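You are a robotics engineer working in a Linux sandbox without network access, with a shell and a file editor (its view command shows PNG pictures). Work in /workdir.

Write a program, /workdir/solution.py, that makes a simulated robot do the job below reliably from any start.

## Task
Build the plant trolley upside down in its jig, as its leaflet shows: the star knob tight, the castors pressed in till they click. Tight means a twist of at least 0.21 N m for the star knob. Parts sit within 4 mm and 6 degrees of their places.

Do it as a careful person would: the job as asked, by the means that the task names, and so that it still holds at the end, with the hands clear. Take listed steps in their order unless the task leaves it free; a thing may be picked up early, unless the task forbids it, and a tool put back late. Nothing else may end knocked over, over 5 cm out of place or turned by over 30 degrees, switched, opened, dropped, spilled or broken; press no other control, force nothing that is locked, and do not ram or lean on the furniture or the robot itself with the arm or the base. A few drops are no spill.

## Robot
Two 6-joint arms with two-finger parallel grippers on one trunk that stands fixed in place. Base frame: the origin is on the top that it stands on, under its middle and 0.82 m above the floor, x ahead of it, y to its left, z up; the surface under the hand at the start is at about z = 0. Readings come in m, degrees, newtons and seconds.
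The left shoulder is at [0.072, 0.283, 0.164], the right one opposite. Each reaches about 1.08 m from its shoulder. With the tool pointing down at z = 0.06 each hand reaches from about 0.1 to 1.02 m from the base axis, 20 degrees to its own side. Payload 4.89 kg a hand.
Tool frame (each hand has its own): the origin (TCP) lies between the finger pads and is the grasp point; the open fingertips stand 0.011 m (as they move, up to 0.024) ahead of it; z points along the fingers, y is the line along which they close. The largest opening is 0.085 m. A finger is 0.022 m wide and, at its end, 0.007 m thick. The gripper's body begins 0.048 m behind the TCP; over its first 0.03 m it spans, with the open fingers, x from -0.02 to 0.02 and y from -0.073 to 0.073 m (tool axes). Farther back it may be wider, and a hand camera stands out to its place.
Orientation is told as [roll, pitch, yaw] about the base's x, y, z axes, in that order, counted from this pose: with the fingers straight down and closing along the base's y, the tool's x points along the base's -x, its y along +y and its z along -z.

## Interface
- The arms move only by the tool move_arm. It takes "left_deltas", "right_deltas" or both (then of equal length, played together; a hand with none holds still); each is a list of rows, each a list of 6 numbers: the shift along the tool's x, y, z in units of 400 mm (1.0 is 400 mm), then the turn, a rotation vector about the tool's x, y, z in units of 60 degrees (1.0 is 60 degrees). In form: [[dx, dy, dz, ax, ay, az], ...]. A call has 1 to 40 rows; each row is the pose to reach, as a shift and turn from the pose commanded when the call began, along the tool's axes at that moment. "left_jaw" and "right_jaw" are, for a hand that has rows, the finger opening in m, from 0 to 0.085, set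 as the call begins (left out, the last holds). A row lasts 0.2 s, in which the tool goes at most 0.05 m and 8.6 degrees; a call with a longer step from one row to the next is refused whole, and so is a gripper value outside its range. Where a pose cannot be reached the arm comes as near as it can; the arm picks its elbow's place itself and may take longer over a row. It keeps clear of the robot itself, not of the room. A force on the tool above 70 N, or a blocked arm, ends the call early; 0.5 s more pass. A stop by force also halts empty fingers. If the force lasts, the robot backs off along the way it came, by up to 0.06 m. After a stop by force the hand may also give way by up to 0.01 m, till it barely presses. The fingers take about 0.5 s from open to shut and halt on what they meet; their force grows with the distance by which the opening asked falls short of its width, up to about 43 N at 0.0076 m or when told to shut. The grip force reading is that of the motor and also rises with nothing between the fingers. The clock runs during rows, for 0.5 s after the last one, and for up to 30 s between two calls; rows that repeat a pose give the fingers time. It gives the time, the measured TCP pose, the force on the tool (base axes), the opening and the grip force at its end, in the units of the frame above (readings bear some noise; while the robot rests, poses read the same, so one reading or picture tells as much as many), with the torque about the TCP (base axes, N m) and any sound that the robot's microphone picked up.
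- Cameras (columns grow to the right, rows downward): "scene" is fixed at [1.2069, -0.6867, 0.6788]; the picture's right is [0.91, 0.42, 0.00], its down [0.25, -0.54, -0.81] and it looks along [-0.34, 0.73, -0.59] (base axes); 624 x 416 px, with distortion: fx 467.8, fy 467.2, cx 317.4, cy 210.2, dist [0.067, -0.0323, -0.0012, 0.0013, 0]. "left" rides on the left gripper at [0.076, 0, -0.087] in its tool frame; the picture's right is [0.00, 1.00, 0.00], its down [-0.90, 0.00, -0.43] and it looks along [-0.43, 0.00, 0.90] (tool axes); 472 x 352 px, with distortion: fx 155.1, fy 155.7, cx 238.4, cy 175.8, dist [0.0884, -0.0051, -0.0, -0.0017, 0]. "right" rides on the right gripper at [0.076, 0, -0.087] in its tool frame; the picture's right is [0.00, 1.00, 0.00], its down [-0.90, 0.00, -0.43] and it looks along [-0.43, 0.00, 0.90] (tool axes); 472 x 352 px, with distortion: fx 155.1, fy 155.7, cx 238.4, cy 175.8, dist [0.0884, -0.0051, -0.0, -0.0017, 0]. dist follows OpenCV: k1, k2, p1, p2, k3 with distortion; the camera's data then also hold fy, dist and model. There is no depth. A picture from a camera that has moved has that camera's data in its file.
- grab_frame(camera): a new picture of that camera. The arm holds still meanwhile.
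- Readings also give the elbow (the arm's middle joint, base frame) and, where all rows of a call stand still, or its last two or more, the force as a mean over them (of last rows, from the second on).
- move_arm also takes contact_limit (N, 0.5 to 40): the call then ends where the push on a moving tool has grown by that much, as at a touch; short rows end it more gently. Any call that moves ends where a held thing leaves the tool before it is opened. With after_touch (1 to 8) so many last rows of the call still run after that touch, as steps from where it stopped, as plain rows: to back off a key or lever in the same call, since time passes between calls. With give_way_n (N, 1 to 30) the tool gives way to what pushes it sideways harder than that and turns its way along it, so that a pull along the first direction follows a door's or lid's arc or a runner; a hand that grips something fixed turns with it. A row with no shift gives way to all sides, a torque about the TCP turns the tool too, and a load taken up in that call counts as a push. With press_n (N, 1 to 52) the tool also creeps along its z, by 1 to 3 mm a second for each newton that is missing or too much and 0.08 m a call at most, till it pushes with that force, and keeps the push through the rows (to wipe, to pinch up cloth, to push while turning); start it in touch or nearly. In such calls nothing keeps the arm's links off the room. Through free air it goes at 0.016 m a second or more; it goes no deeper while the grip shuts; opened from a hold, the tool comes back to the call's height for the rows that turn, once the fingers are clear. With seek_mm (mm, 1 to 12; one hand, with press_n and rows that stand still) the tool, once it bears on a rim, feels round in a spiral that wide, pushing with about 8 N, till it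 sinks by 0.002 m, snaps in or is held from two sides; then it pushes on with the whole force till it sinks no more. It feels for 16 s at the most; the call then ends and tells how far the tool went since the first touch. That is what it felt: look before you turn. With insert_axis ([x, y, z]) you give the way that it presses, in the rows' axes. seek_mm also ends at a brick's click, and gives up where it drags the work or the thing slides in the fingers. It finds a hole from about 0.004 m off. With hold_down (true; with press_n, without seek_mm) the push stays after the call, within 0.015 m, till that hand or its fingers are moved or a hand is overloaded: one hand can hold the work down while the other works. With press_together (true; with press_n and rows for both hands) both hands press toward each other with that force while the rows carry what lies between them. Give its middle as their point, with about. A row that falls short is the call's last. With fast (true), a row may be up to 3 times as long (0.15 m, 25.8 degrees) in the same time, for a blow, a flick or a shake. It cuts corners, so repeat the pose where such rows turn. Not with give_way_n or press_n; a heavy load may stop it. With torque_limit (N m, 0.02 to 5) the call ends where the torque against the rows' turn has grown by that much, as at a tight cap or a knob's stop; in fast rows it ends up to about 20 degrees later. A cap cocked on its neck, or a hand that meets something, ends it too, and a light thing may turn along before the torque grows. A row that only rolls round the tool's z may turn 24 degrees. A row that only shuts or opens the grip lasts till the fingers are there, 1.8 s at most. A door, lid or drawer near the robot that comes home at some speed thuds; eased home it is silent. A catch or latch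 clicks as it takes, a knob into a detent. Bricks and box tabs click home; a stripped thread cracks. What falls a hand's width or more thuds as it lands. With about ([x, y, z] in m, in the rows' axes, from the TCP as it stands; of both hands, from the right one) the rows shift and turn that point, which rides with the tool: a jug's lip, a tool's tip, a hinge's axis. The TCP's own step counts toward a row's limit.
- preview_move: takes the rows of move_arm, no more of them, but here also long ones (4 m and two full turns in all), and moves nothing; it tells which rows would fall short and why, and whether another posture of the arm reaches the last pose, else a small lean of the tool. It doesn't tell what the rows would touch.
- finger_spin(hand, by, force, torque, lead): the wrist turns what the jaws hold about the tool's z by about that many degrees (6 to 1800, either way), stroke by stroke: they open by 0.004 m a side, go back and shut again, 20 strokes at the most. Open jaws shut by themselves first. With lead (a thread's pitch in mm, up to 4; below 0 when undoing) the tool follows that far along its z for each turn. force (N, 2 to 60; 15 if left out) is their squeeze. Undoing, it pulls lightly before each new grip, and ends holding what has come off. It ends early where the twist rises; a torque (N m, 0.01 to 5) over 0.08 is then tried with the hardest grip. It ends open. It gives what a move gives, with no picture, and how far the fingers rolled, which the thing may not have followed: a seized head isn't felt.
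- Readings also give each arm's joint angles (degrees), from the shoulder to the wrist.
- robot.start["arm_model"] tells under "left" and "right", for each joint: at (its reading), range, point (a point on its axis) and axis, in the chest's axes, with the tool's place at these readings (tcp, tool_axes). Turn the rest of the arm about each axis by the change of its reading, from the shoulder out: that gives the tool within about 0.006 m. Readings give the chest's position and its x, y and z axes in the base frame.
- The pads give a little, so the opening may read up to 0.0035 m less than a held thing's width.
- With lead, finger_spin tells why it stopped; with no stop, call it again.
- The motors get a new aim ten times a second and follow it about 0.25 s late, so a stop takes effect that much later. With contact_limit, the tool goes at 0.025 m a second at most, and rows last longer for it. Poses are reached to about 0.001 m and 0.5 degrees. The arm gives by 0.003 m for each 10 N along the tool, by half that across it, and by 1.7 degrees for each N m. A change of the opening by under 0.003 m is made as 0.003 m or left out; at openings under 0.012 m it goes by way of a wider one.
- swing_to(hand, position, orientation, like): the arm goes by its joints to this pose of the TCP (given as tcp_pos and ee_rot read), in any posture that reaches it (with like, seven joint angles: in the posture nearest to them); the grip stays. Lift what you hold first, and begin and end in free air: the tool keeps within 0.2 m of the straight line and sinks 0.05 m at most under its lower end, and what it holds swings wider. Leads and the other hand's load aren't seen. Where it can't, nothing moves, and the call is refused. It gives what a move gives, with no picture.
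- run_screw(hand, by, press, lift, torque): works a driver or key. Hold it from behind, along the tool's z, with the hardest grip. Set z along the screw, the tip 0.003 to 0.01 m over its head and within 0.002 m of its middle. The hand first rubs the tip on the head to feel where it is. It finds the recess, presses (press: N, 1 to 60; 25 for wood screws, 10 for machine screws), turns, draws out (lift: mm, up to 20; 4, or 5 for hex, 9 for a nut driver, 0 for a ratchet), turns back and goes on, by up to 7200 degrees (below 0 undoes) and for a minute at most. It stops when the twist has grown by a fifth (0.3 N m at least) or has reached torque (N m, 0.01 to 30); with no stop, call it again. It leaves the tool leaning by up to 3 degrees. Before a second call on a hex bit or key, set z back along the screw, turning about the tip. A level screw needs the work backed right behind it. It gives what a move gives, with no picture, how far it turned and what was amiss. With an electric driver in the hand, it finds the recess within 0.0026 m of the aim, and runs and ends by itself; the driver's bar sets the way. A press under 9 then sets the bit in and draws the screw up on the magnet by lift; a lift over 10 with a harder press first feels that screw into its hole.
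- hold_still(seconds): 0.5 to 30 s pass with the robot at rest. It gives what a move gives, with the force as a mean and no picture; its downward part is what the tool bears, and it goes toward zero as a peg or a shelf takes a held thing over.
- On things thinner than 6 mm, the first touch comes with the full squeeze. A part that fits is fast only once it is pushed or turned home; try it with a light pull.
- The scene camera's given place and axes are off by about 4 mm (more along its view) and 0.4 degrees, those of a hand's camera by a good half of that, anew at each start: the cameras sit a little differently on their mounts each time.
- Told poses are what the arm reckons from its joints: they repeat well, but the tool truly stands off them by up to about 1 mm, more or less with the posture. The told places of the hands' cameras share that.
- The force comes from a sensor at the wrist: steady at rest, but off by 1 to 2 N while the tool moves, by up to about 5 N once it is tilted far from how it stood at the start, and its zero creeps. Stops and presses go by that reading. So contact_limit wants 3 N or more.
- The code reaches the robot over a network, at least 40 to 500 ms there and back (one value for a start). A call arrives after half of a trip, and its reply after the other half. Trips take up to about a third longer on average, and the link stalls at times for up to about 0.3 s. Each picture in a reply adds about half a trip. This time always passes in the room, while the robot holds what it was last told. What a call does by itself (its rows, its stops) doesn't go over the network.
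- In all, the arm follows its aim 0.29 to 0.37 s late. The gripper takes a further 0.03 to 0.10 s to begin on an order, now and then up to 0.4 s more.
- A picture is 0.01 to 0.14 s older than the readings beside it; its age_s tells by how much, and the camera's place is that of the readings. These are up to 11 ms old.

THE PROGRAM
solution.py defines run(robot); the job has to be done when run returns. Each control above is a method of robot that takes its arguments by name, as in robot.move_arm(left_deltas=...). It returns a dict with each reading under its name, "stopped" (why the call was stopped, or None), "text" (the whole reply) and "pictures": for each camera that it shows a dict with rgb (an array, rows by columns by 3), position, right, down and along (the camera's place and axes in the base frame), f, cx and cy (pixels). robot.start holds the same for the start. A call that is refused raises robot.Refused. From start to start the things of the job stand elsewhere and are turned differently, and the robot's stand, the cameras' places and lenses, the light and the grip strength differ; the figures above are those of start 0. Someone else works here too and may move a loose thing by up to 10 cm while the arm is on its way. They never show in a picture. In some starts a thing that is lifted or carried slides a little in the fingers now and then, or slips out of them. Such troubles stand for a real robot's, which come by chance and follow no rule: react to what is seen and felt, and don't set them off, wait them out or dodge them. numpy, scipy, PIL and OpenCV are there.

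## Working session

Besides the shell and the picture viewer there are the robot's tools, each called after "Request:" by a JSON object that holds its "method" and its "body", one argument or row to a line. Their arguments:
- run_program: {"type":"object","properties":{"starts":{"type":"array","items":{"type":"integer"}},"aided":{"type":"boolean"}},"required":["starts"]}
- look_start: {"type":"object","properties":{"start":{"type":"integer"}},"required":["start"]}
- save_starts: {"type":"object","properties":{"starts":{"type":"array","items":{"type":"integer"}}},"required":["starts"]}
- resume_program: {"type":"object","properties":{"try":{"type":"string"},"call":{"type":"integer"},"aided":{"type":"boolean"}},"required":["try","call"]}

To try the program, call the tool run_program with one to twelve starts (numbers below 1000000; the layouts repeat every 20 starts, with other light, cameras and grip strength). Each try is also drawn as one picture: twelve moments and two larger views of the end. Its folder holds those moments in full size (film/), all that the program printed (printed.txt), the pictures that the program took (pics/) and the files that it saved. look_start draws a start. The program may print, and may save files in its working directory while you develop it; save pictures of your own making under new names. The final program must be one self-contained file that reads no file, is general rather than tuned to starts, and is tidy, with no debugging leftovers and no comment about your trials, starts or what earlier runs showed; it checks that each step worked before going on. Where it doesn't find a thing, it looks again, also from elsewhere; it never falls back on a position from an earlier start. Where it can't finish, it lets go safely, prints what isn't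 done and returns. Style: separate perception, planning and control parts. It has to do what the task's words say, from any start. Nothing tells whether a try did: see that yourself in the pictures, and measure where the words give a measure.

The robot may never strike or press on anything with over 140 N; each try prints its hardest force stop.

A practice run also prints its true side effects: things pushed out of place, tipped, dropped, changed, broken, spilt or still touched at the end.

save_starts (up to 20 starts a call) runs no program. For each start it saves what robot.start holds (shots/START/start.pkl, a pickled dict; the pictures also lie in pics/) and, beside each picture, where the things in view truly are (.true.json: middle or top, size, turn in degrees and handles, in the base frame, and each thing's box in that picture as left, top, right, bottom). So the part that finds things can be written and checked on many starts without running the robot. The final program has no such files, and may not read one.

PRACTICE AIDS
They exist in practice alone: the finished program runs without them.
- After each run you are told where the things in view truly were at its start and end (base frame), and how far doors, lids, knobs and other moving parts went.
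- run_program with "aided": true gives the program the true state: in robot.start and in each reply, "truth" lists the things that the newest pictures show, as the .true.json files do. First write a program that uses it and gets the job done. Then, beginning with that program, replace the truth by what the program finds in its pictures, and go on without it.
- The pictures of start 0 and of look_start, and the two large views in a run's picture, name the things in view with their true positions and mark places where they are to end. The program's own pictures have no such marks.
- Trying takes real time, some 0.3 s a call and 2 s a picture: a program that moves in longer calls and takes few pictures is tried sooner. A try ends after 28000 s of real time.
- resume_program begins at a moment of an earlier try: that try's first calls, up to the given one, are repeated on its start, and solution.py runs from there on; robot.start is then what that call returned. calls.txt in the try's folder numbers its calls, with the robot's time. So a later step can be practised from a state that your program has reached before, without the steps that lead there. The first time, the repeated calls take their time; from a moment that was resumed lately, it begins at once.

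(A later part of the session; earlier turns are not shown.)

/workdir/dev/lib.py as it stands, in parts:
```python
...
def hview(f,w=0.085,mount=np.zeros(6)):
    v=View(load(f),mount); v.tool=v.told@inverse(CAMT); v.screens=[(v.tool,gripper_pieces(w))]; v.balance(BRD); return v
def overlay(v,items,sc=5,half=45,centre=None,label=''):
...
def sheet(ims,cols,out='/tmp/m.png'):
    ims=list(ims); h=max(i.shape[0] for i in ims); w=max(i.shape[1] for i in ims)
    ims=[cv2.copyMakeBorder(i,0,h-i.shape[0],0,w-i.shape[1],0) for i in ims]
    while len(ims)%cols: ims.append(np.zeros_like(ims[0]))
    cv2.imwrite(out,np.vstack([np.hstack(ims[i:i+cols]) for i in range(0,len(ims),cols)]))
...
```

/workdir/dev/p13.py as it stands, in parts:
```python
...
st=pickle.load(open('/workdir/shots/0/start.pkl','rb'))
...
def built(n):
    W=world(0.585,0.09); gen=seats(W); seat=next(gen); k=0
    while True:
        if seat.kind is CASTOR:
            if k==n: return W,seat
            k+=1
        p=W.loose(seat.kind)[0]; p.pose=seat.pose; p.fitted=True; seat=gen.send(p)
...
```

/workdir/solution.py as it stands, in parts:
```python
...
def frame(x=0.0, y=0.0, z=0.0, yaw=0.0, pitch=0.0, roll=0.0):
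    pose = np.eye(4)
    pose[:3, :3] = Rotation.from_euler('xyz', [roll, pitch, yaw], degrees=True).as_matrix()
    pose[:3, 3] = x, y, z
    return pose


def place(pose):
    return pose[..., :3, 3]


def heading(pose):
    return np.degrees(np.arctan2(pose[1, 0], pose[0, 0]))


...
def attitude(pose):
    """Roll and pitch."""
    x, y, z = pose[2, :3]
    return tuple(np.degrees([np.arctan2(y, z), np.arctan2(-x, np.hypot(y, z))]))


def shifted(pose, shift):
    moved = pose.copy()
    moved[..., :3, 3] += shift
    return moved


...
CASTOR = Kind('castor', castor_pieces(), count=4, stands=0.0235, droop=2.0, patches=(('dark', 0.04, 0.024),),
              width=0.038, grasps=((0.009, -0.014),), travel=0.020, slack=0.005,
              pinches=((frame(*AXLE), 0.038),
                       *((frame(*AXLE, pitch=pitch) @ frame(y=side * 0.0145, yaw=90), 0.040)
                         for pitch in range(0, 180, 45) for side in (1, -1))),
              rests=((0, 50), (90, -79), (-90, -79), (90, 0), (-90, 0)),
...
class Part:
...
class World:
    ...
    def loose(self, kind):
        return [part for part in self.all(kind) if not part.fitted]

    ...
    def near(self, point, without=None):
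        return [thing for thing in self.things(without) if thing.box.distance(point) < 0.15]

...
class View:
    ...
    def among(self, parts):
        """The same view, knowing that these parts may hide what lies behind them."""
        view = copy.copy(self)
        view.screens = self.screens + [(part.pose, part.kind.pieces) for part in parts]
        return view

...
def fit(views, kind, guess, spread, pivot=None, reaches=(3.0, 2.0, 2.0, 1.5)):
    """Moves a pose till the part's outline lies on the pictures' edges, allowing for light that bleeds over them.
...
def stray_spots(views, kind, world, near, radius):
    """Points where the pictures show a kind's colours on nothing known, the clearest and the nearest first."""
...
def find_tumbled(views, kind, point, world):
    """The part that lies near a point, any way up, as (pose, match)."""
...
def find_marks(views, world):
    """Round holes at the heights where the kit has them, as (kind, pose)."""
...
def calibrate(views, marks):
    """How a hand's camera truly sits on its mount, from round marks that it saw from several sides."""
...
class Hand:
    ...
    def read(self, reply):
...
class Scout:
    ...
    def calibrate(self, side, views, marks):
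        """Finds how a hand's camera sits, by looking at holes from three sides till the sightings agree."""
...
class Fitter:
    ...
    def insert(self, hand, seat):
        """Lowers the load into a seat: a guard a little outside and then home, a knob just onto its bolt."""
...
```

```bash
cd /workdir; md5sum solution.py; cd dev; cat > /tmp/dbg.py <<'EOF'
import sys; sys.path.insert(0,'/workdir/dev')
sys.argv=['x',"((0,50),(90,-79),(-90,-79),(90,0),(-90,0))",'0']
exec(open('/workdir/dev/p13.py').read())
print(st['arm_model']['left']['range'])
D='/workdir/runs/030_start2011/pics/'
W,seat=built(0); part=W.loose(CASTOR)[1]; part.lost=True
S0=[hview(D+'%s_left.png'%n) for n in ('008','010','013','017','019','039','042','044')]
marks=find_marks(S0,W); mount,n,sc=calibrate(S0,marks); print(mm(mount[:3]),n,sc)
V=[hview(D+'%d_left.png'%n,mount=mount) for n in (388,390,392)]
spot=Part(CASTOR,shifted(seat.pose,(-0.002,0,0))).middle
sp=stray_spots(V,CASTOR,W,spot,0.025); print(spot,sp[:2])
q,m=find_tumbled(V,CASTOR,sp[0],W); print(mm(place(q)),heading(q),attitude(q),m,Part(CASTOR,q).middle)
t=frame(0.968,0.09,0.045,-178); t2,m2=fit([v.among(W.near(spot)) for v in V],CASTOR.whole,t,(0.004,0.004,0.004,10,10,10)); print(mm(place(t2)),heading(t2),attitude(t2),m2)
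sheet([overlay(v,[(CASTOR.whole,p)]) for p in (q,t2) for v in V],3)
EOF
python3 /tmp/dbg.py
```

```text
2d8ff4c598b58a5e5043ec2b23261279  solution.py
[[-170.0, 170.0], [-95.0, 112.0], [0.0, 0.0], [2.0, 164.0], [-66.0, 273.0], [-170.0, 170.0], [-175.0, 175.0]]Traceback (most recent call last):
  File "/tmp/dbg.py", line 7, in <module>
    S0=[hview(D+'%s_left.png'%n) for n in ('008','010','013','017','019','039','042','044')]
        ~~~~~^^^^^^^^^^^^^^^^^^^
  File "/workdir/dev/lib.py", line 12, in hview
    v=View(load(f),mount); v.tool=v.told@inverse(CAMT); v.screens=[(v.tool,gripper_pieces(w))]; v.balance(BRD); return v
  File "/tmp/sol_dev.py", line 506, in __init__
    self.remount(mount)
    ~~~~~~~~~~~~^^^^^^^
  File "/tmp/sol_dev.py", line 521, in remount
    self.pose = twisted(self.told, mount)
                ~~~~~~~^^^^^^^^^^^^^^^^^^
  File "/tmp/sol_dev.py", line 67, in twisted
    return pose @ step
           ~~~~~^~~~~~
ValueError: matmul: Input operand 1 has a mismatch in its core dimension 0, with gufunc signature (n?,k),(k,m?)->(n?,m?) (size 4 is different from 6)
```

View /tmp/m.png

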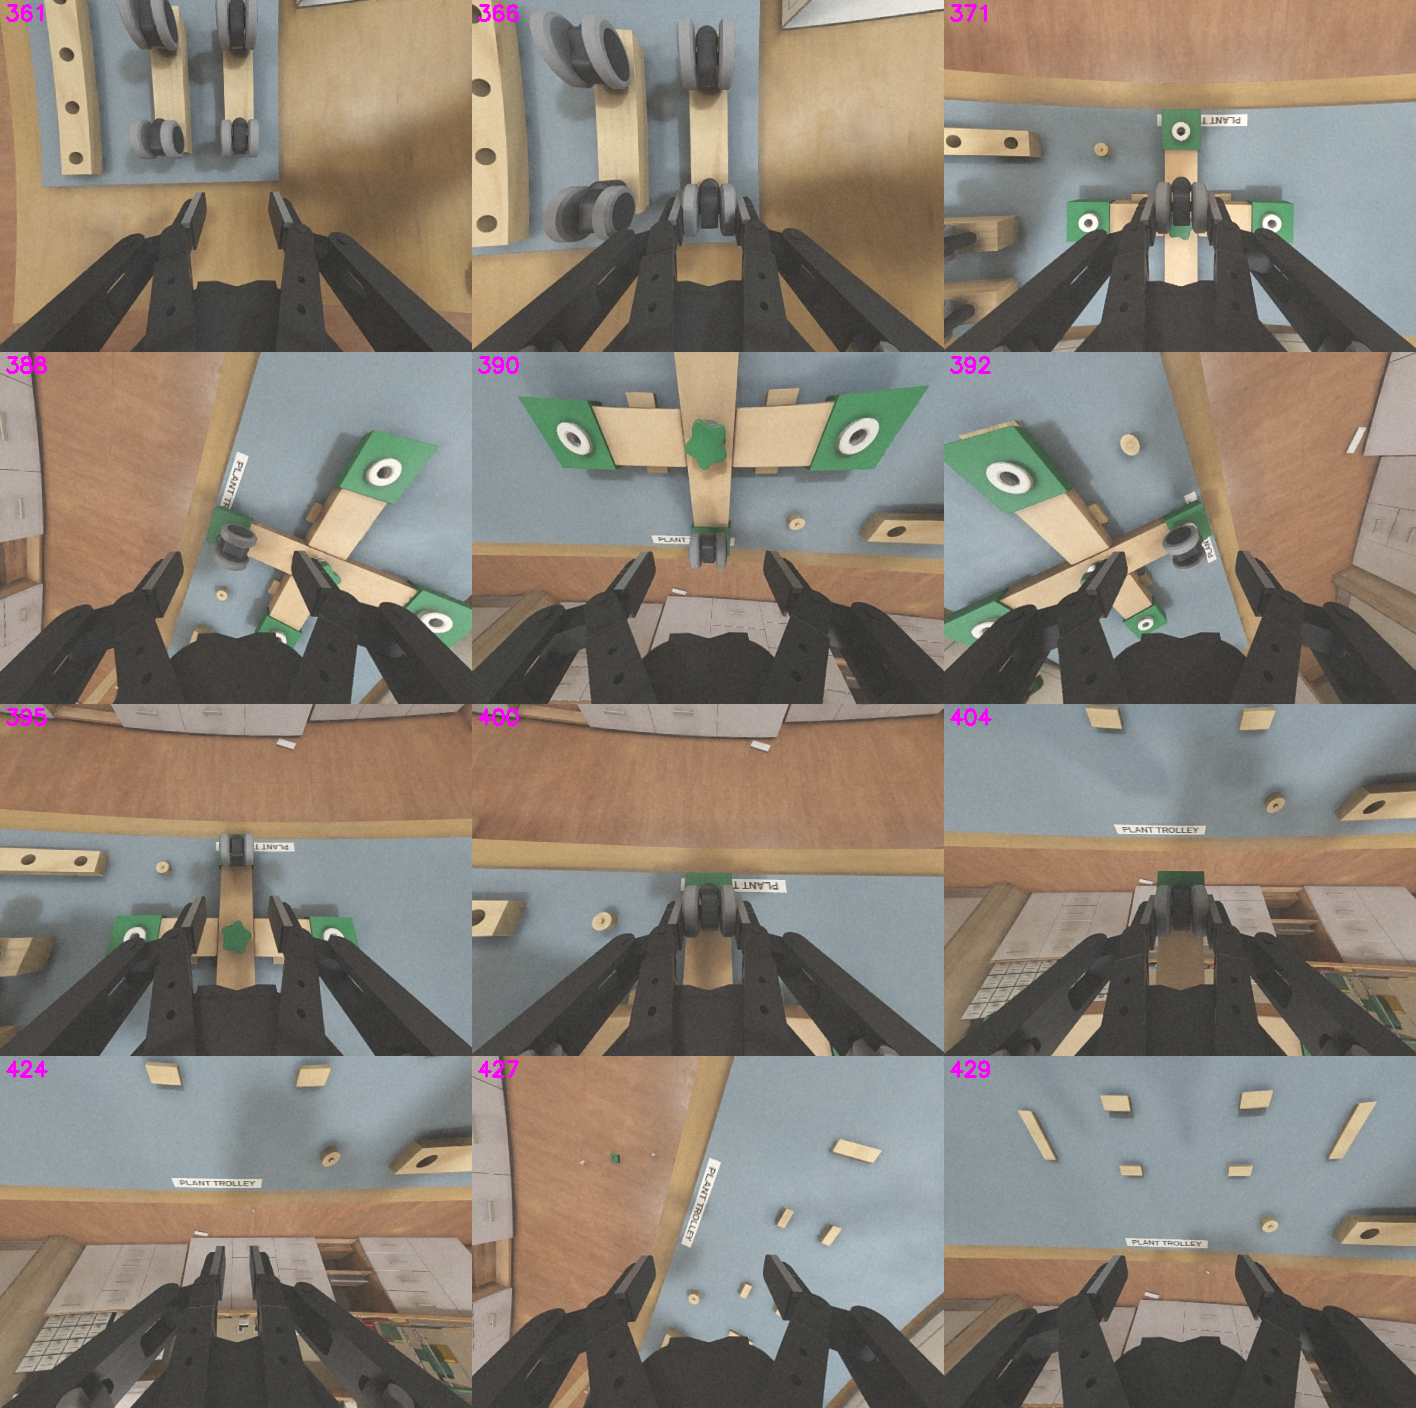

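```bash
cd /workdir; md5sum solution.py dev/final_v1.py; wc -l src/*.py; cat src/4_job.py
```

```text
2d8ff4c598b58a5e5043ec2b23261279  solution.py
2d8ff4c598b58a5e5043ec2b23261279  dev/final_v1.py
   476 src/0_head.py
   623 src/1_perception.py
   368 src/2_planning.py
   188 src/3_control.py
   358 src/4_job.py
  2013 total


# ======================================================================================
# The job
# ======================================================================================

ROUNDS = 24                     # moves and mishaps that one part may take
KNOB_TORQUE, KNOB_LEAD = 0.32, 1.0
MOST_PRESS = 46.0
FROM_ABOVE = (-0.04, 0.0, -0.18)        # the tool's offsets from a point that its camera is to show
FROM_NEAR = (-0.04, 0.0, -0.1)
FROM_ASIDE = (0.02, 0.0, -0.075)
THREE_SIDES = (110, 0, -110)


def find_bench(robot, hands):
    """The kit's board and its leaflet, from the scene camera."""
    picture = robot.start['pictures']['scene']
    for _ in range(3):
        view = View.of_scene(picture)
        board = find_board(view)
        if board:
            view.balance(board)
            leaflet = find_leaflet(view, board)
            if leaflet:
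                return World(board, leaflet)
        for hand in hands.values():
            hand.glide(shifted(hand.aim, (0, 0.05 * np.sign(place(hand.aim)[1]), 0.06)))
        picture = robot.grab_frame(camera='scene')['pictures']['scene']
    raise Stuck('the kit and its leaflet were not found')


class Scout:
    """Finds the kit's parts at the start, and again whenever one is not where it was."""

    def __init__(self, station):
        self.station, self.planner, self.world = station, station.planner, station.world

    def scan(self, stations, across):
        """Pictures along the board, looking one way on the way out and the other on the way back."""
        points = list(carried(self.world.board.pose, [(across, along, 0.0) for along in stations]))
        return [view for yaw, way in ((90, 1), (-90, -1)) for point in points[::way]
                for view in self.station.views_of(point, [yaw], FROM_ABOVE)]

    def further_views(self, first=None):
        """One set of pictures after another: round a first point if one is given, then along the board's two sides."""
        if first is not None:
            yield self.station.views_of(first, (90, -90), FROM_ABOVE)
        for across in (0.04, -0.07):
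            yield self.scan((-0.36, -0.2, 0.0, 0.2, 0.36), across)

    def calibrate(self, side, views, marks):
        """Finds how a hand's camera sits, by looking at holes from three sides till the sightings agree."""
        points = sorted((place(pose) for _, pose in marks),
                        key=lambda point: self.planner.viewpoints(side, point, THREE_SIDES, FROM_NEAR)[1])
        for point in points[:3]:
            views += self.station.views_of(point, THREE_SIDES, FROM_NEAR, [side])
            self.station.mounts[side], sightings, scatter = calibrate(views, marks)
            if sightings >= 8 and scatter < 0.35:
                break

    def take_stock(self, views):
        """Adds the parts that the pictures show to the list. Tells whether the kit is complete."""
        world = self.world
        for kind in LOOSE_KINDS:
            for pose, match in find_parts(views, kind, world):
                along = abs(pose[:3, 0] @ world.board.pose[:3, 1]) > 0.95
                in_jig = kind is CROSS_BEAM and along and length((place(pose) - place(world.board.pose))[:2]) < 0.03
                part = Part(STUDDED_BEAM if in_jig else kind, pose, fitted=in_jig)
                room = all(other.box.distance(part.middle) > 0.005 for other in world.parts)
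                room &= all(label.box.distance(part.middle) > 0.03 for label in world.fixtures)
                if room and match > SURE_MATCH - 0.05 and len(world.all(part.kind)) < kind.count:
                    world.parts.append(part)
        return all(len(world.all(kind)) == kind.count for kind in LOOSE_KINDS + (STUDDED_BEAM,))

    def survey(self):
        world = self.world
        views = self.scan((-0.3, -0.1, 0.1, 0.3), -0.02)
        marks = find_marks(views, world)
        if not marks:
            raise Stuck('no part of the kit was found')
        for side in SIDES[::-1]:
            self.calibrate(side, [view for view in views if view.side == side], marks)
        sight_board(views, world.board)
        sight_leaflet(views, world.leaflet)
        world.fixtures = find_labels(views, world.board)
        complete = self.take_stock(views) or any(map(self.take_stock, self.further_views()))
        if not (complete or world.all(STUDDED_BEAM)):
            raise Stuck('the studded beam was not found in its jig')
        world.add_fixtures()
        world.parts += [Part(kind, shifted(world.board.pose, 0.1 * UP), lost=True)
                        for kind in LOOSE_KINDS for _ in range(kind.count - len(world.all(kind)))]

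    def study(self, part, spot):
        """Looks closely at a spot from three sides. Tells whether the part is there, and notes how it lies."""
        views = self.station.views_of(spot, THREE_SIDES, FROM_ASIDE)
        if len(views) < 2:
            views += self.station.views_of(spot, (60, 170, -60), FROM_NEAR)
        for point in stray_spots(views, part.kind, self.world, spot, 0.025)[:1]:
            pose, match = find_tumbled(views, part.kind, point, self.world)
            if borne_out(part.kind, pose, match):
                part.pose, part.lost, part.astray = pose, False, True
        return not part.lost

    def search(self, part):
        """Looks for a part: where it last was, then round that place, then all over the board."""
        last, tried = part.middle, []
        if last[2] < self.world.floor + 0.06 and self.study(part, last):
            return
        for views in self.further_views(np.r_[last[:2], self.world.floor]):
            spots = stray_spots(views, part.kind, self.world, last, 0.25)
            for spot in [spot for spot in spots if all(length((spot - other)[:2]) > 0.015 for other in tried)][:4]:
                tried.append(spot)
                if self.study(part, spot):
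                    return
        raise Stuck(f'the {part.kind.name} was not found')


class Fitter:
    """Brings parts into their seats one move at a time, planning anew after each."""

    def __init__(self, station, scout):
        self.station, self.scout, self.planner, self.world = station, scout, station.planner, station.world

    def take(self, transfer):
        """Looks at a part and grips it."""
        hand, part, width = self.station.hands[transfer.side], transfer.part, transfer.grip.width
        self.station.go(hand, look_pose(transfer.pick), width + FINGER_PLAY)
        if not sight(self.station.look(hand), part, self.world):
            part.lost = True
            part.failed.append(transfer.pick)
            raise Setback(f'the {part.kind.name} is not where it was')
        clear = way_out(transfer.pick, part, width)
        hand.glide(shifted(transfer.pick, clear))
        hand.creep(place(transfer.pick) - place(hand.aim))
        if (place(hand.pose) - place(transfer.pick)) @ unit(clear) > 0.0025 or not hand.grasp(width):
            part.lost = True
            part.failed.append(transfer.pick)
            self.back_off(hand, part, width)
            raise Setback(f'the fingers missed the {part.kind.name}')
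        part.failed.clear()
        hand.load, hand.clicks = Load(part, inverse(hand.pose) @ part.pose @ frame(yaw=transfer.turn), width), 0
        hand.load.hold, hand.load.match = find_gripped(self.station.look(hand), hand.pose, hand.load)
        return hand

    def lift(self, hand):
        part = hand.load.part
        part.pose, part.astray = hand.pose @ hand.load.hold, True
        rise = max(part.kind.travel + 0.015, self.world.floor + 0.045 - part.cloud[:, 2].min())
        hand.glide(shifted(hand.aim, rise * UP))

    def back_off(self, hand, part, width):
        """Opens the fingers and takes them clear of a part."""
        hand.relax()
        hand.set_fingers(width + FINGER_PLAY)
        hand.glide(shifted(hand.aim, way_out(hand.pose, part, width)))

    def let_go(self, hand):
        width, part = hand.load.width, hand.unload()
        self.back_off(hand, part, width)
        return part

    def put_down(self, hand):
        """Lowers the load onto whatever is under it and lets go."""
        hand.creep(-carried(hand.pose @ hand.load.hold, hand.load.part.kind.cloud)[:, 2].min() * UP)
        return self.let_go(hand)

    def drag(self, part):
        """Draws a part that the fingers can't get round into the open."""
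        way = self.planner.drag(part)
        if way is None:
            raise Stuck(f'the {part.kind.name} is out of reach')
        hand, pose, shift = self.station.hands[way[0]], *way[1:]
        self.station.go(hand, shifted(pose, 0.03 * UP), 0.0)
        part.lost = True
        part.failed.clear()
        if hand.creep(-0.045 * UP, 4.0):
            hand.wipe(shift)
        hand.glide(shifted(hand.aim, 0.04 * UP))

    def carry(self, hand, seat):
        """Carries the load near a seat and sees how it lies in the fingers. Gives the picture taken there."""
        load = hand.load
        self.station.go(hand, look_pose(seat.pose @ inverse(load.hold)))
        view = self.station.look(hand)
        before, load.hold = load.hold, find_held(view, hand.pose, load)
        load.part.pose = hand.pose @ load.hold
        if tilt(inverse(before) @ load.hold) > 4 or length(place(before) - place(load.hold)) > 0.007:
            load.doubts += 2 * (seat.kind is KNOB and seat.final)
            raise Setback(f'the {seat.kind.name} slid in the fingers')
        return view

    def set_down(self, hand, seat):
        """Leaves the load on the board. Unless it stands upright there, it may roll and has to be found again."""
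        self.carry(hand, seat)
        hand.glide(shifted(seat.pose @ inverse(hand.load.hold), 0.012 * UP))
        part = self.put_down(hand)
        if tilt(seat.pose) < 1:
            part.pose, part.lost = frame(*place(part.pose)[:2], place(seat.pose)[2], heading(part.pose)), False

    def insert(self, hand, seat):
        """Lowers the load into a seat: a guard a little outside and then home, a knob just onto its bolt."""
        load, kind, base = hand.load, seat.kind, seat.base
        seen = sight_seat(self.carry(hand, seat), seat, self.world)
        if seat.final and base.kind in (GUARD, SOCKET) and not (seen and base.seat.holds(base, 0.0045)):
            base.fitted, base.astray, base.lost, load.doubts = False, True, not seen, max(load.doubts, 2)
            raise Setback(f'the {base.kind.name} has left its seat')
        goal, outward = seat.pose @ inverse(load.hold), seat.pose[:3, 0]
        short = 0.0 if seat.final else 0.006
        for height in (0.012, 0.004):
            hand.glide(shifted(goal, 0.002 * outward * (kind is GUARD) + (kind.travel + height) * UP))
        if kind is KNOB:
            hand.creep(-0.012 * UP)
            hand.seek(3)
        elif not hand.lower(place(goal)[2] + short, kind.slack - short / 2, 2 if kind is GUARD else 3):
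            load.doubts += 1
            raise Setback(f'the {kind.name} did not go in')
        if kind is GUARD:
            hand.glide(shifted(hand.aim, 0.001 * UP))
            hand.creep(outward * ((place(goal) - place(hand.pose)) @ outward - 0.001), 6.0)
        elif kind is SOCKET:        # it has drawn its guard into line with the beam's hole
            base.pose = shifted(base.pose, (place(hand.pose) - place(goal)) * (1, 1, 0))

    def stamp(self, hand, castor):
        """Presses a castor home with the fingertips on its tyres. Tells whether it clicked."""
        axle = carried(castor.pose, [AXLE])[0]
        on_tyres = shifted(hand.aim, axle - place(hand.aim)) @ frame(z=-TYRE_RADIUS - fingertip_reach(TYRE_GAP))
        hand.glide(shifted(on_tyres, 0.01 * UP), jaw=TYRE_GAP)
        clicked = hand.creep(-0.018 * UP) and hand.press(MOST_PRESS + 8)
        hand.glide(shifted(on_tyres, 0.015 * UP))
        return clicked

    def finish(self, hand, seat, pose):
        """Makes the load fast in its seat if it needs that, lets go and checks that it is there."""
        part, kind, look = hand.load.part, seat.kind, look_pose(pose @ inverse(hand.load.hold))
        if kind is KNOB:
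            height = place(seat.pose @ inverse(hand.load.hold))[2]
            hand.unload()
            part.fast = hand.screw(KNOB_TORQUE, KNOB_LEAD, height)
            self.back_off(hand, part, kind.width)
        else:
            part.fast = kind is CASTOR and hand.press(MOST_PRESS)
            self.let_go(hand)
        part.pose = pose
        if kind is CASTOR and not part.fast:
            part.fast = self.stamp(hand, part)
        self.station.go(hand, look)
        in_place = sight(self.station.look(hand), part, self.world) and seat.holds(part)
        if not in_place or kind is KNOB and not part.fast:
            raise Setback(f'the {kind.name} does not seem to sit right')
        part.lost, part.fitted = False, True

    def fetch(self, seat):
        """Makes the next move with a part for a seat, with one that has gone astray first."""
        for part in self.world.parts:
            if part.lost:
                self.scout.search(part)
        parts = self.world.loose(seat.kind)
        parts = [part for part in parts if part.astray][:1] or parts
        part = parts[0]
        if seat.holds(part) and (part.fast or seat.kind not in FASTENED_KINDS):
            part.fitted = True
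        elif len(part.failed) > 2 or not (transfer := self.planner.transfer(parts, seat)):
            self.drag(part)
        elif seat.holds(part) and transfer.target.final:
            hand = self.take(transfer)
            self.finish(hand, seat, hand.pose @ hand.load.hold)
        else:
            hand = self.take(transfer)
            self.lift(hand)
            self.deliver(hand, transfer.target)

    def deliver(self, hand, seat):
        if seat is None:
            self.put_down(hand)
        elif seat.base is self.world.board:
            self.set_down(hand, seat)
        elif seat.final:
            self.insert(hand, seat)
            self.finish(hand, seat, seat.pose)
        else:
            self.insert(hand, seat)
            part = self.let_go(hand)
            part.pose, part.lost = shifted(seat.pose, 0.002 * UP), False

    def rise(self):
        for hand in self.station.hands.values():
            if hand.height < self.world.floor + 0.11:
                with contextlib.suppress(Setback):
                    hand.glide(shifted(hand.aim, 0.035 * UP))

    def install(self, seat):
        """Fills a seat. Gives the part that is in it."""
        parts = self.world.loose(seat.kind)
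        for _ in range(ROUNDS):
            try:
                hand = next((hand for hand in self.station.hands.values() if hand.load), None)
                if hand:
                    self.deliver(hand, self.planner.target(hand.side, hand.load, seat))
                elif not seat.base.fitted:
                    self.install(seat.base.seat)
                else:
                    self.fetch(seat)
            except Setback as setback:
                print(f'Trying again: {setback}.')
                self.rise()
            for part in parts:
                if part.fitted:
                    part.seat = seat
                    return part
        raise Stuck(f'the {seat.kind.name} could not be fitted')

    def withdraw(self):
        """Puts down what is still held and takes both hands clear."""
        for hand in sorted(self.station.hands.values(), key=lambda hand: hand in self.station.parked):
            with contextlib.suppress(Setback):
                if hand.load:
                    self.put_down(hand)
                self.station.park(hand)


def build(fitter, world):
    """The leaflet's steps, in their order."""
    studded = world.all(STUDDED_BEAM)[0]
    if studded.pose[:3, 0] @ world.board.pose[:3, 1] < 0:
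        studded.pose = studded.pose @ frame(yaw=180)
    cross = fitter.install(Seat(CROSS_BEAM, studded, frame(yaw=90)))
    if cross.pose[:3, 0] @ studded.pose[:3, 1] < 0:
        cross.pose = cross.pose @ frame(yaw=180)
    fitter.install(Seat(WASHER, studded, frame(z=0.003)))
    fitter.install(Seat(KNOB, studded, frame(z=0.024)))
    ends = [(cross, 180), (studded, 0), (cross, 0), (studded, 180)]
    guards = [fitter.install(Seat(GUARD, beam, frame(yaw=yaw) @ frame(x=HOLE_PITCH, z=0.003))) for beam, yaw in ends]
    sockets = [fitter.install(Seat(SOCKET, guard, frame(z=0.006))) for guard in guards]
    for socket, (beam, _) in zip(sockets, ends):
        fitter.install(Seat(CASTOR, socket, frame(yaw=heading(beam.pose) - heading(socket.pose))))


def report(parts):
    done = [part.kind for part in parts if part.fitted and (part.fast or part.kind not in FASTENED_KINDS)]
    left = [f'{kind.count - done.count(kind)} x {kind.name}' for kind in LOOSE_KINDS if done.count(kind) < kind.count]
    print('Not done: ' + ', '.join(left) + '.' if left else 'The trolley is built.')


def run(robot):
    hands = {side: Hand(robot, side) for side in SIDES}
    fitter = None
    try:
        world = find_bench(robot, hands)
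        station = Station(hands, Planner(robot.start, world))
        fitter = Fitter(station, Scout(station))
        fitter.scout.survey()
        build(fitter, world)
    except Exception as trouble:        # whatever it is, the hands still have to let go and withdraw
        print(f'Giving up: {trouble}.')
    if fitter:
        fitter.withdraw()
    report(fitter.world.parts if fitter else [])
```

```bash
cd /workdir; cat src/3_control.py
```

```text
# ======================================================================================
# Control
# ======================================================================================

MOST_ROWS = 20                  # in one call


class Setback(Exception):
    """A step went wrong in a way that another attempt may mend."""


class Stuck(Exception):
    """The job can't go on."""


class Hand:
    """One arm: keeps track of its commanded pose and offers guarded moves."""

    ROW_UNITS = np.r_[[0.4] * 3, [np.radians(60)] * 3]

    def __init__(self, robot, side):
        self.robot, self.side = robot, side
        self.load, self.clicks = None, 0
        self.read(robot.start)
        self.aim = self.pose.copy()

    def read(self, reply):
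        roll, pitch, yaw = reply[f'{self.side}_ee_rot']
        self.pose = frame(*reply[f'{self.side}_tcp_pos'], yaw, pitch, roll) @ FINGERS_DOWN
        self.force = np.array(reply[f'{self.side}_ft_force'])
        self.opening = reply[f'{self.side}_width']
        self.stopped = reply.get('stopped') or ''
        heard = ' '.join(line for line in reply.get('text', '').splitlines() if line.startswith('heard'))
        self.clicks += 'snap' in heard or 'click' in heard

    @property
    def height(self):
        return place(self.pose)[2]

    def command(self, poses, jaw=None, **options):
        """Plays rows through these poses. Tells whether they ran to their end."""
        rows = [(twist_between(self.aim, pose) / self.ROW_UNITS).tolist() for pose in poses]
        if jaw is not None:
            options[f'{self.side}_jaw'] = float(np.clip(jaw, 0, FULL_OPENING))
        self.read(self.robot.move_arm(**{f'{self.side}_deltas': rows}, **options))
        if 'line' in self.stopped:
            way = unit(place(poses[-1]) - place(self.aim))
            self.aim = shifted(self.aim, way * ((place(self.pose) - place(self.aim)) @ way))
        elif self.stopped or 'press_n' in options:
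            self.aim = self.pose.copy()
        else:
            self.aim = poses[-1].copy()
        if self.load and self.opening < self.load.width / 2:
            raise Setback(f'the {self.unload().kind.name} slipped out')
        return not self.stopped

    def unload(self):
        """Takes note that the load is no longer held, and that nothing is known yet of where it ends up."""
        part = self.load.part
        part.pose, part.lost, self.load = self.pose @ self.load.hold, True, None
        return part

    def travel(self, poses, jaw=None):
        """Follows a path through free air."""
        for first in range(0, len(poses), MOST_ROWS):
            if not self.command(poses[first:first + MOST_ROWS], jaw if first == 0 else None):
                raise Setback(f'the {self.side} hand was stopped on its way')
        miss = twist_between(self.aim, self.pose)
        if length(miss[:3]) > 0.006 or length(miss[3:]) > 0.05:
            self.aim = self.pose.copy()
            raise Setback(f'the {self.side} hand fell short')
        self.aim = twisted(self.aim, 0.3 * miss)

    def line(self, goal, step):
        twist = twist_between(self.aim, goal)
        count = int(np.ceil(max(length(twist[:3]) / step, np.degrees(length(twist[3:])) / 5, 1e-6)))
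        return np.array([twisted(self.aim, twist * (index + 1) / count) for index in range(count)])

    def glide(self, goal, step=0.02, jaw=None):
        """A short straight move through free air."""
        self.travel(self.line(goal, step), jaw)

    def creep(self, shift, limit=5.0):
        """A slow straight move, slowest at its end, that stops at a touch. Tells whether it touched."""
        to_go = np.r_[np.arange(0, 0.008, 0.0016), np.arange(0.008, length(shift), 0.004)][::-1]
        poses = [shifted(self.aim, shift - rest * unit(shift)) for rest in to_go if rest <= length(shift)]
        return not all(self.command(poses[first:first + MOST_ROWS], contact_limit=limit)
                       for first in range(0, len(poses), MOST_ROWS))

    def seek(self, reach):
        """Feels round on a rim for the way down, so many mm wide. Tells whether it found one."""
        return not self.command([self.aim] * 2, press_n=8, seek_mm=reach, insert_axis=(-self.aim[2, :3]).tolist())

    def lower(self, height, slack, reach):
        """Goes down to a height, feeling for the way in if it stops short. Tells whether it came within some slack."""
        def arrived():
            return self.clicks > 0 or self.height < height + slack

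        for _ in range(3):
            self.creep((height - 0.003 - self.height) * UP)
            over_rim = shifted(self.aim, 0.002 * UP)
            if not (arrived() or self.seek(reach) or arrived()):
                self.glide(over_rim)
                reach += 2
            elif arrived():
                return True
        return False

    def wipe(self, shift):
        """Slides the fingertips along, bearing down lightly."""
        self.command(self.line(shifted(self.aim, shift), 0.004), press_n=4, insert_axis=(-self.aim[2, :3]).tolist())

    def set_fingers(self, opening):
        self.command([self.aim] * 2, opening)

    def grasp(self, width):
        """Shuts the fingers softly, then hard. Tells whether they hold something of that width."""
        shut = self.command([self.aim] * 2, width - 0.002) and self.command([self.aim] * 2, 0.0)
        return shut and abs(self.opening - width) < 0.004

    def relax(self):
        """Takes the push off whatever the hand bears on."""
        if length(place(self.pose) - place(self.aim)) > 0.0012:
            self.command(self.line(shifted(self.aim, place(self.pose) - place(self.aim)), 0.006))

    def press(self, most):
        """Pushes straight down in small steps till something clicks. Tells whether it did."""
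        rest, start = self.force.copy(), self.height
        for _ in range(20):
            push = self.force - rest
            if self.clicks or push[2] > most or start - self.height > 0.008:
                break
            self.command([shifted(self.aim, np.r_[np.clip(push[:2] / 5000, -0.0015, 0.0015), -0.003])])
        return self.clicks > 0

    def screw(self, torque, lead, height):
        """Turns what is between the fingers till it is tight, following it down to a height. Tells whether it is."""
        for _ in range(6):
            self.read(self.robot.finger_spin(hand=self.side, by=1800, force=20, torque=torque, lead=lead))
            self.aim = self.pose.copy()
            if self.stopped:
                return 'torque' in self.stopped
            self.creep((height - self.height) * UP)
        return False

    def picture(self):
        return self.robot.grab_frame(camera=self.side)['pictures'][self.side]


class Station:
    """Both hands at the bench: takes each about while the other is out of its way, and lets them look."""

    def __init__(self, hands, planner):
        self.hands, self.planner, self.world = hands, planner, planner.world
        self.mounts = {side: np.zeros(6) for side in SIDES}
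        self.parked = set()

    def go(self, hand, goal, opening=None):
        for other in self.hands.values():
            if other is not hand:
                self.park(other)
        self.parked.discard(hand)
        widest = max(hand.opening, opening or 0.0)
        hand.travel(self.planner.route(hand.side, hand.aim, goal, widest, hand.load), opening)

    def park(self, hand):
        if hand not in self.parked:
            hand.travel(self.planner.route(hand.side, hand.aim, self.planner.park(hand.side), hand.opening, hand.load))
            self.parked.add(hand)

    def look(self, hand):
        view = View.of_hand(hand.picture(), hand.pose, hand.opening, self.mounts[hand.side], hand.side)
        view.balance(self.world.board)
        return view

    def views_of(self, point, yaws, offset, sides=SIDES):
        """Pictures of a point from several sides, by the hand that gets there best."""
        options = {side: self.planner.viewpoints(side, point, yaws, offset) for side in sides}
        hand, views = self.hands[min(sides, key=lambda side: options[side][1])], []
        for pose in options[hand.side][0]:
            try:
                self.go(hand, pose, FULL_OPENING)
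            except Setback as setback:
                print(f'Looking from where the hand is: {setback}.')
            views.append(self.look(hand))
        return views
```

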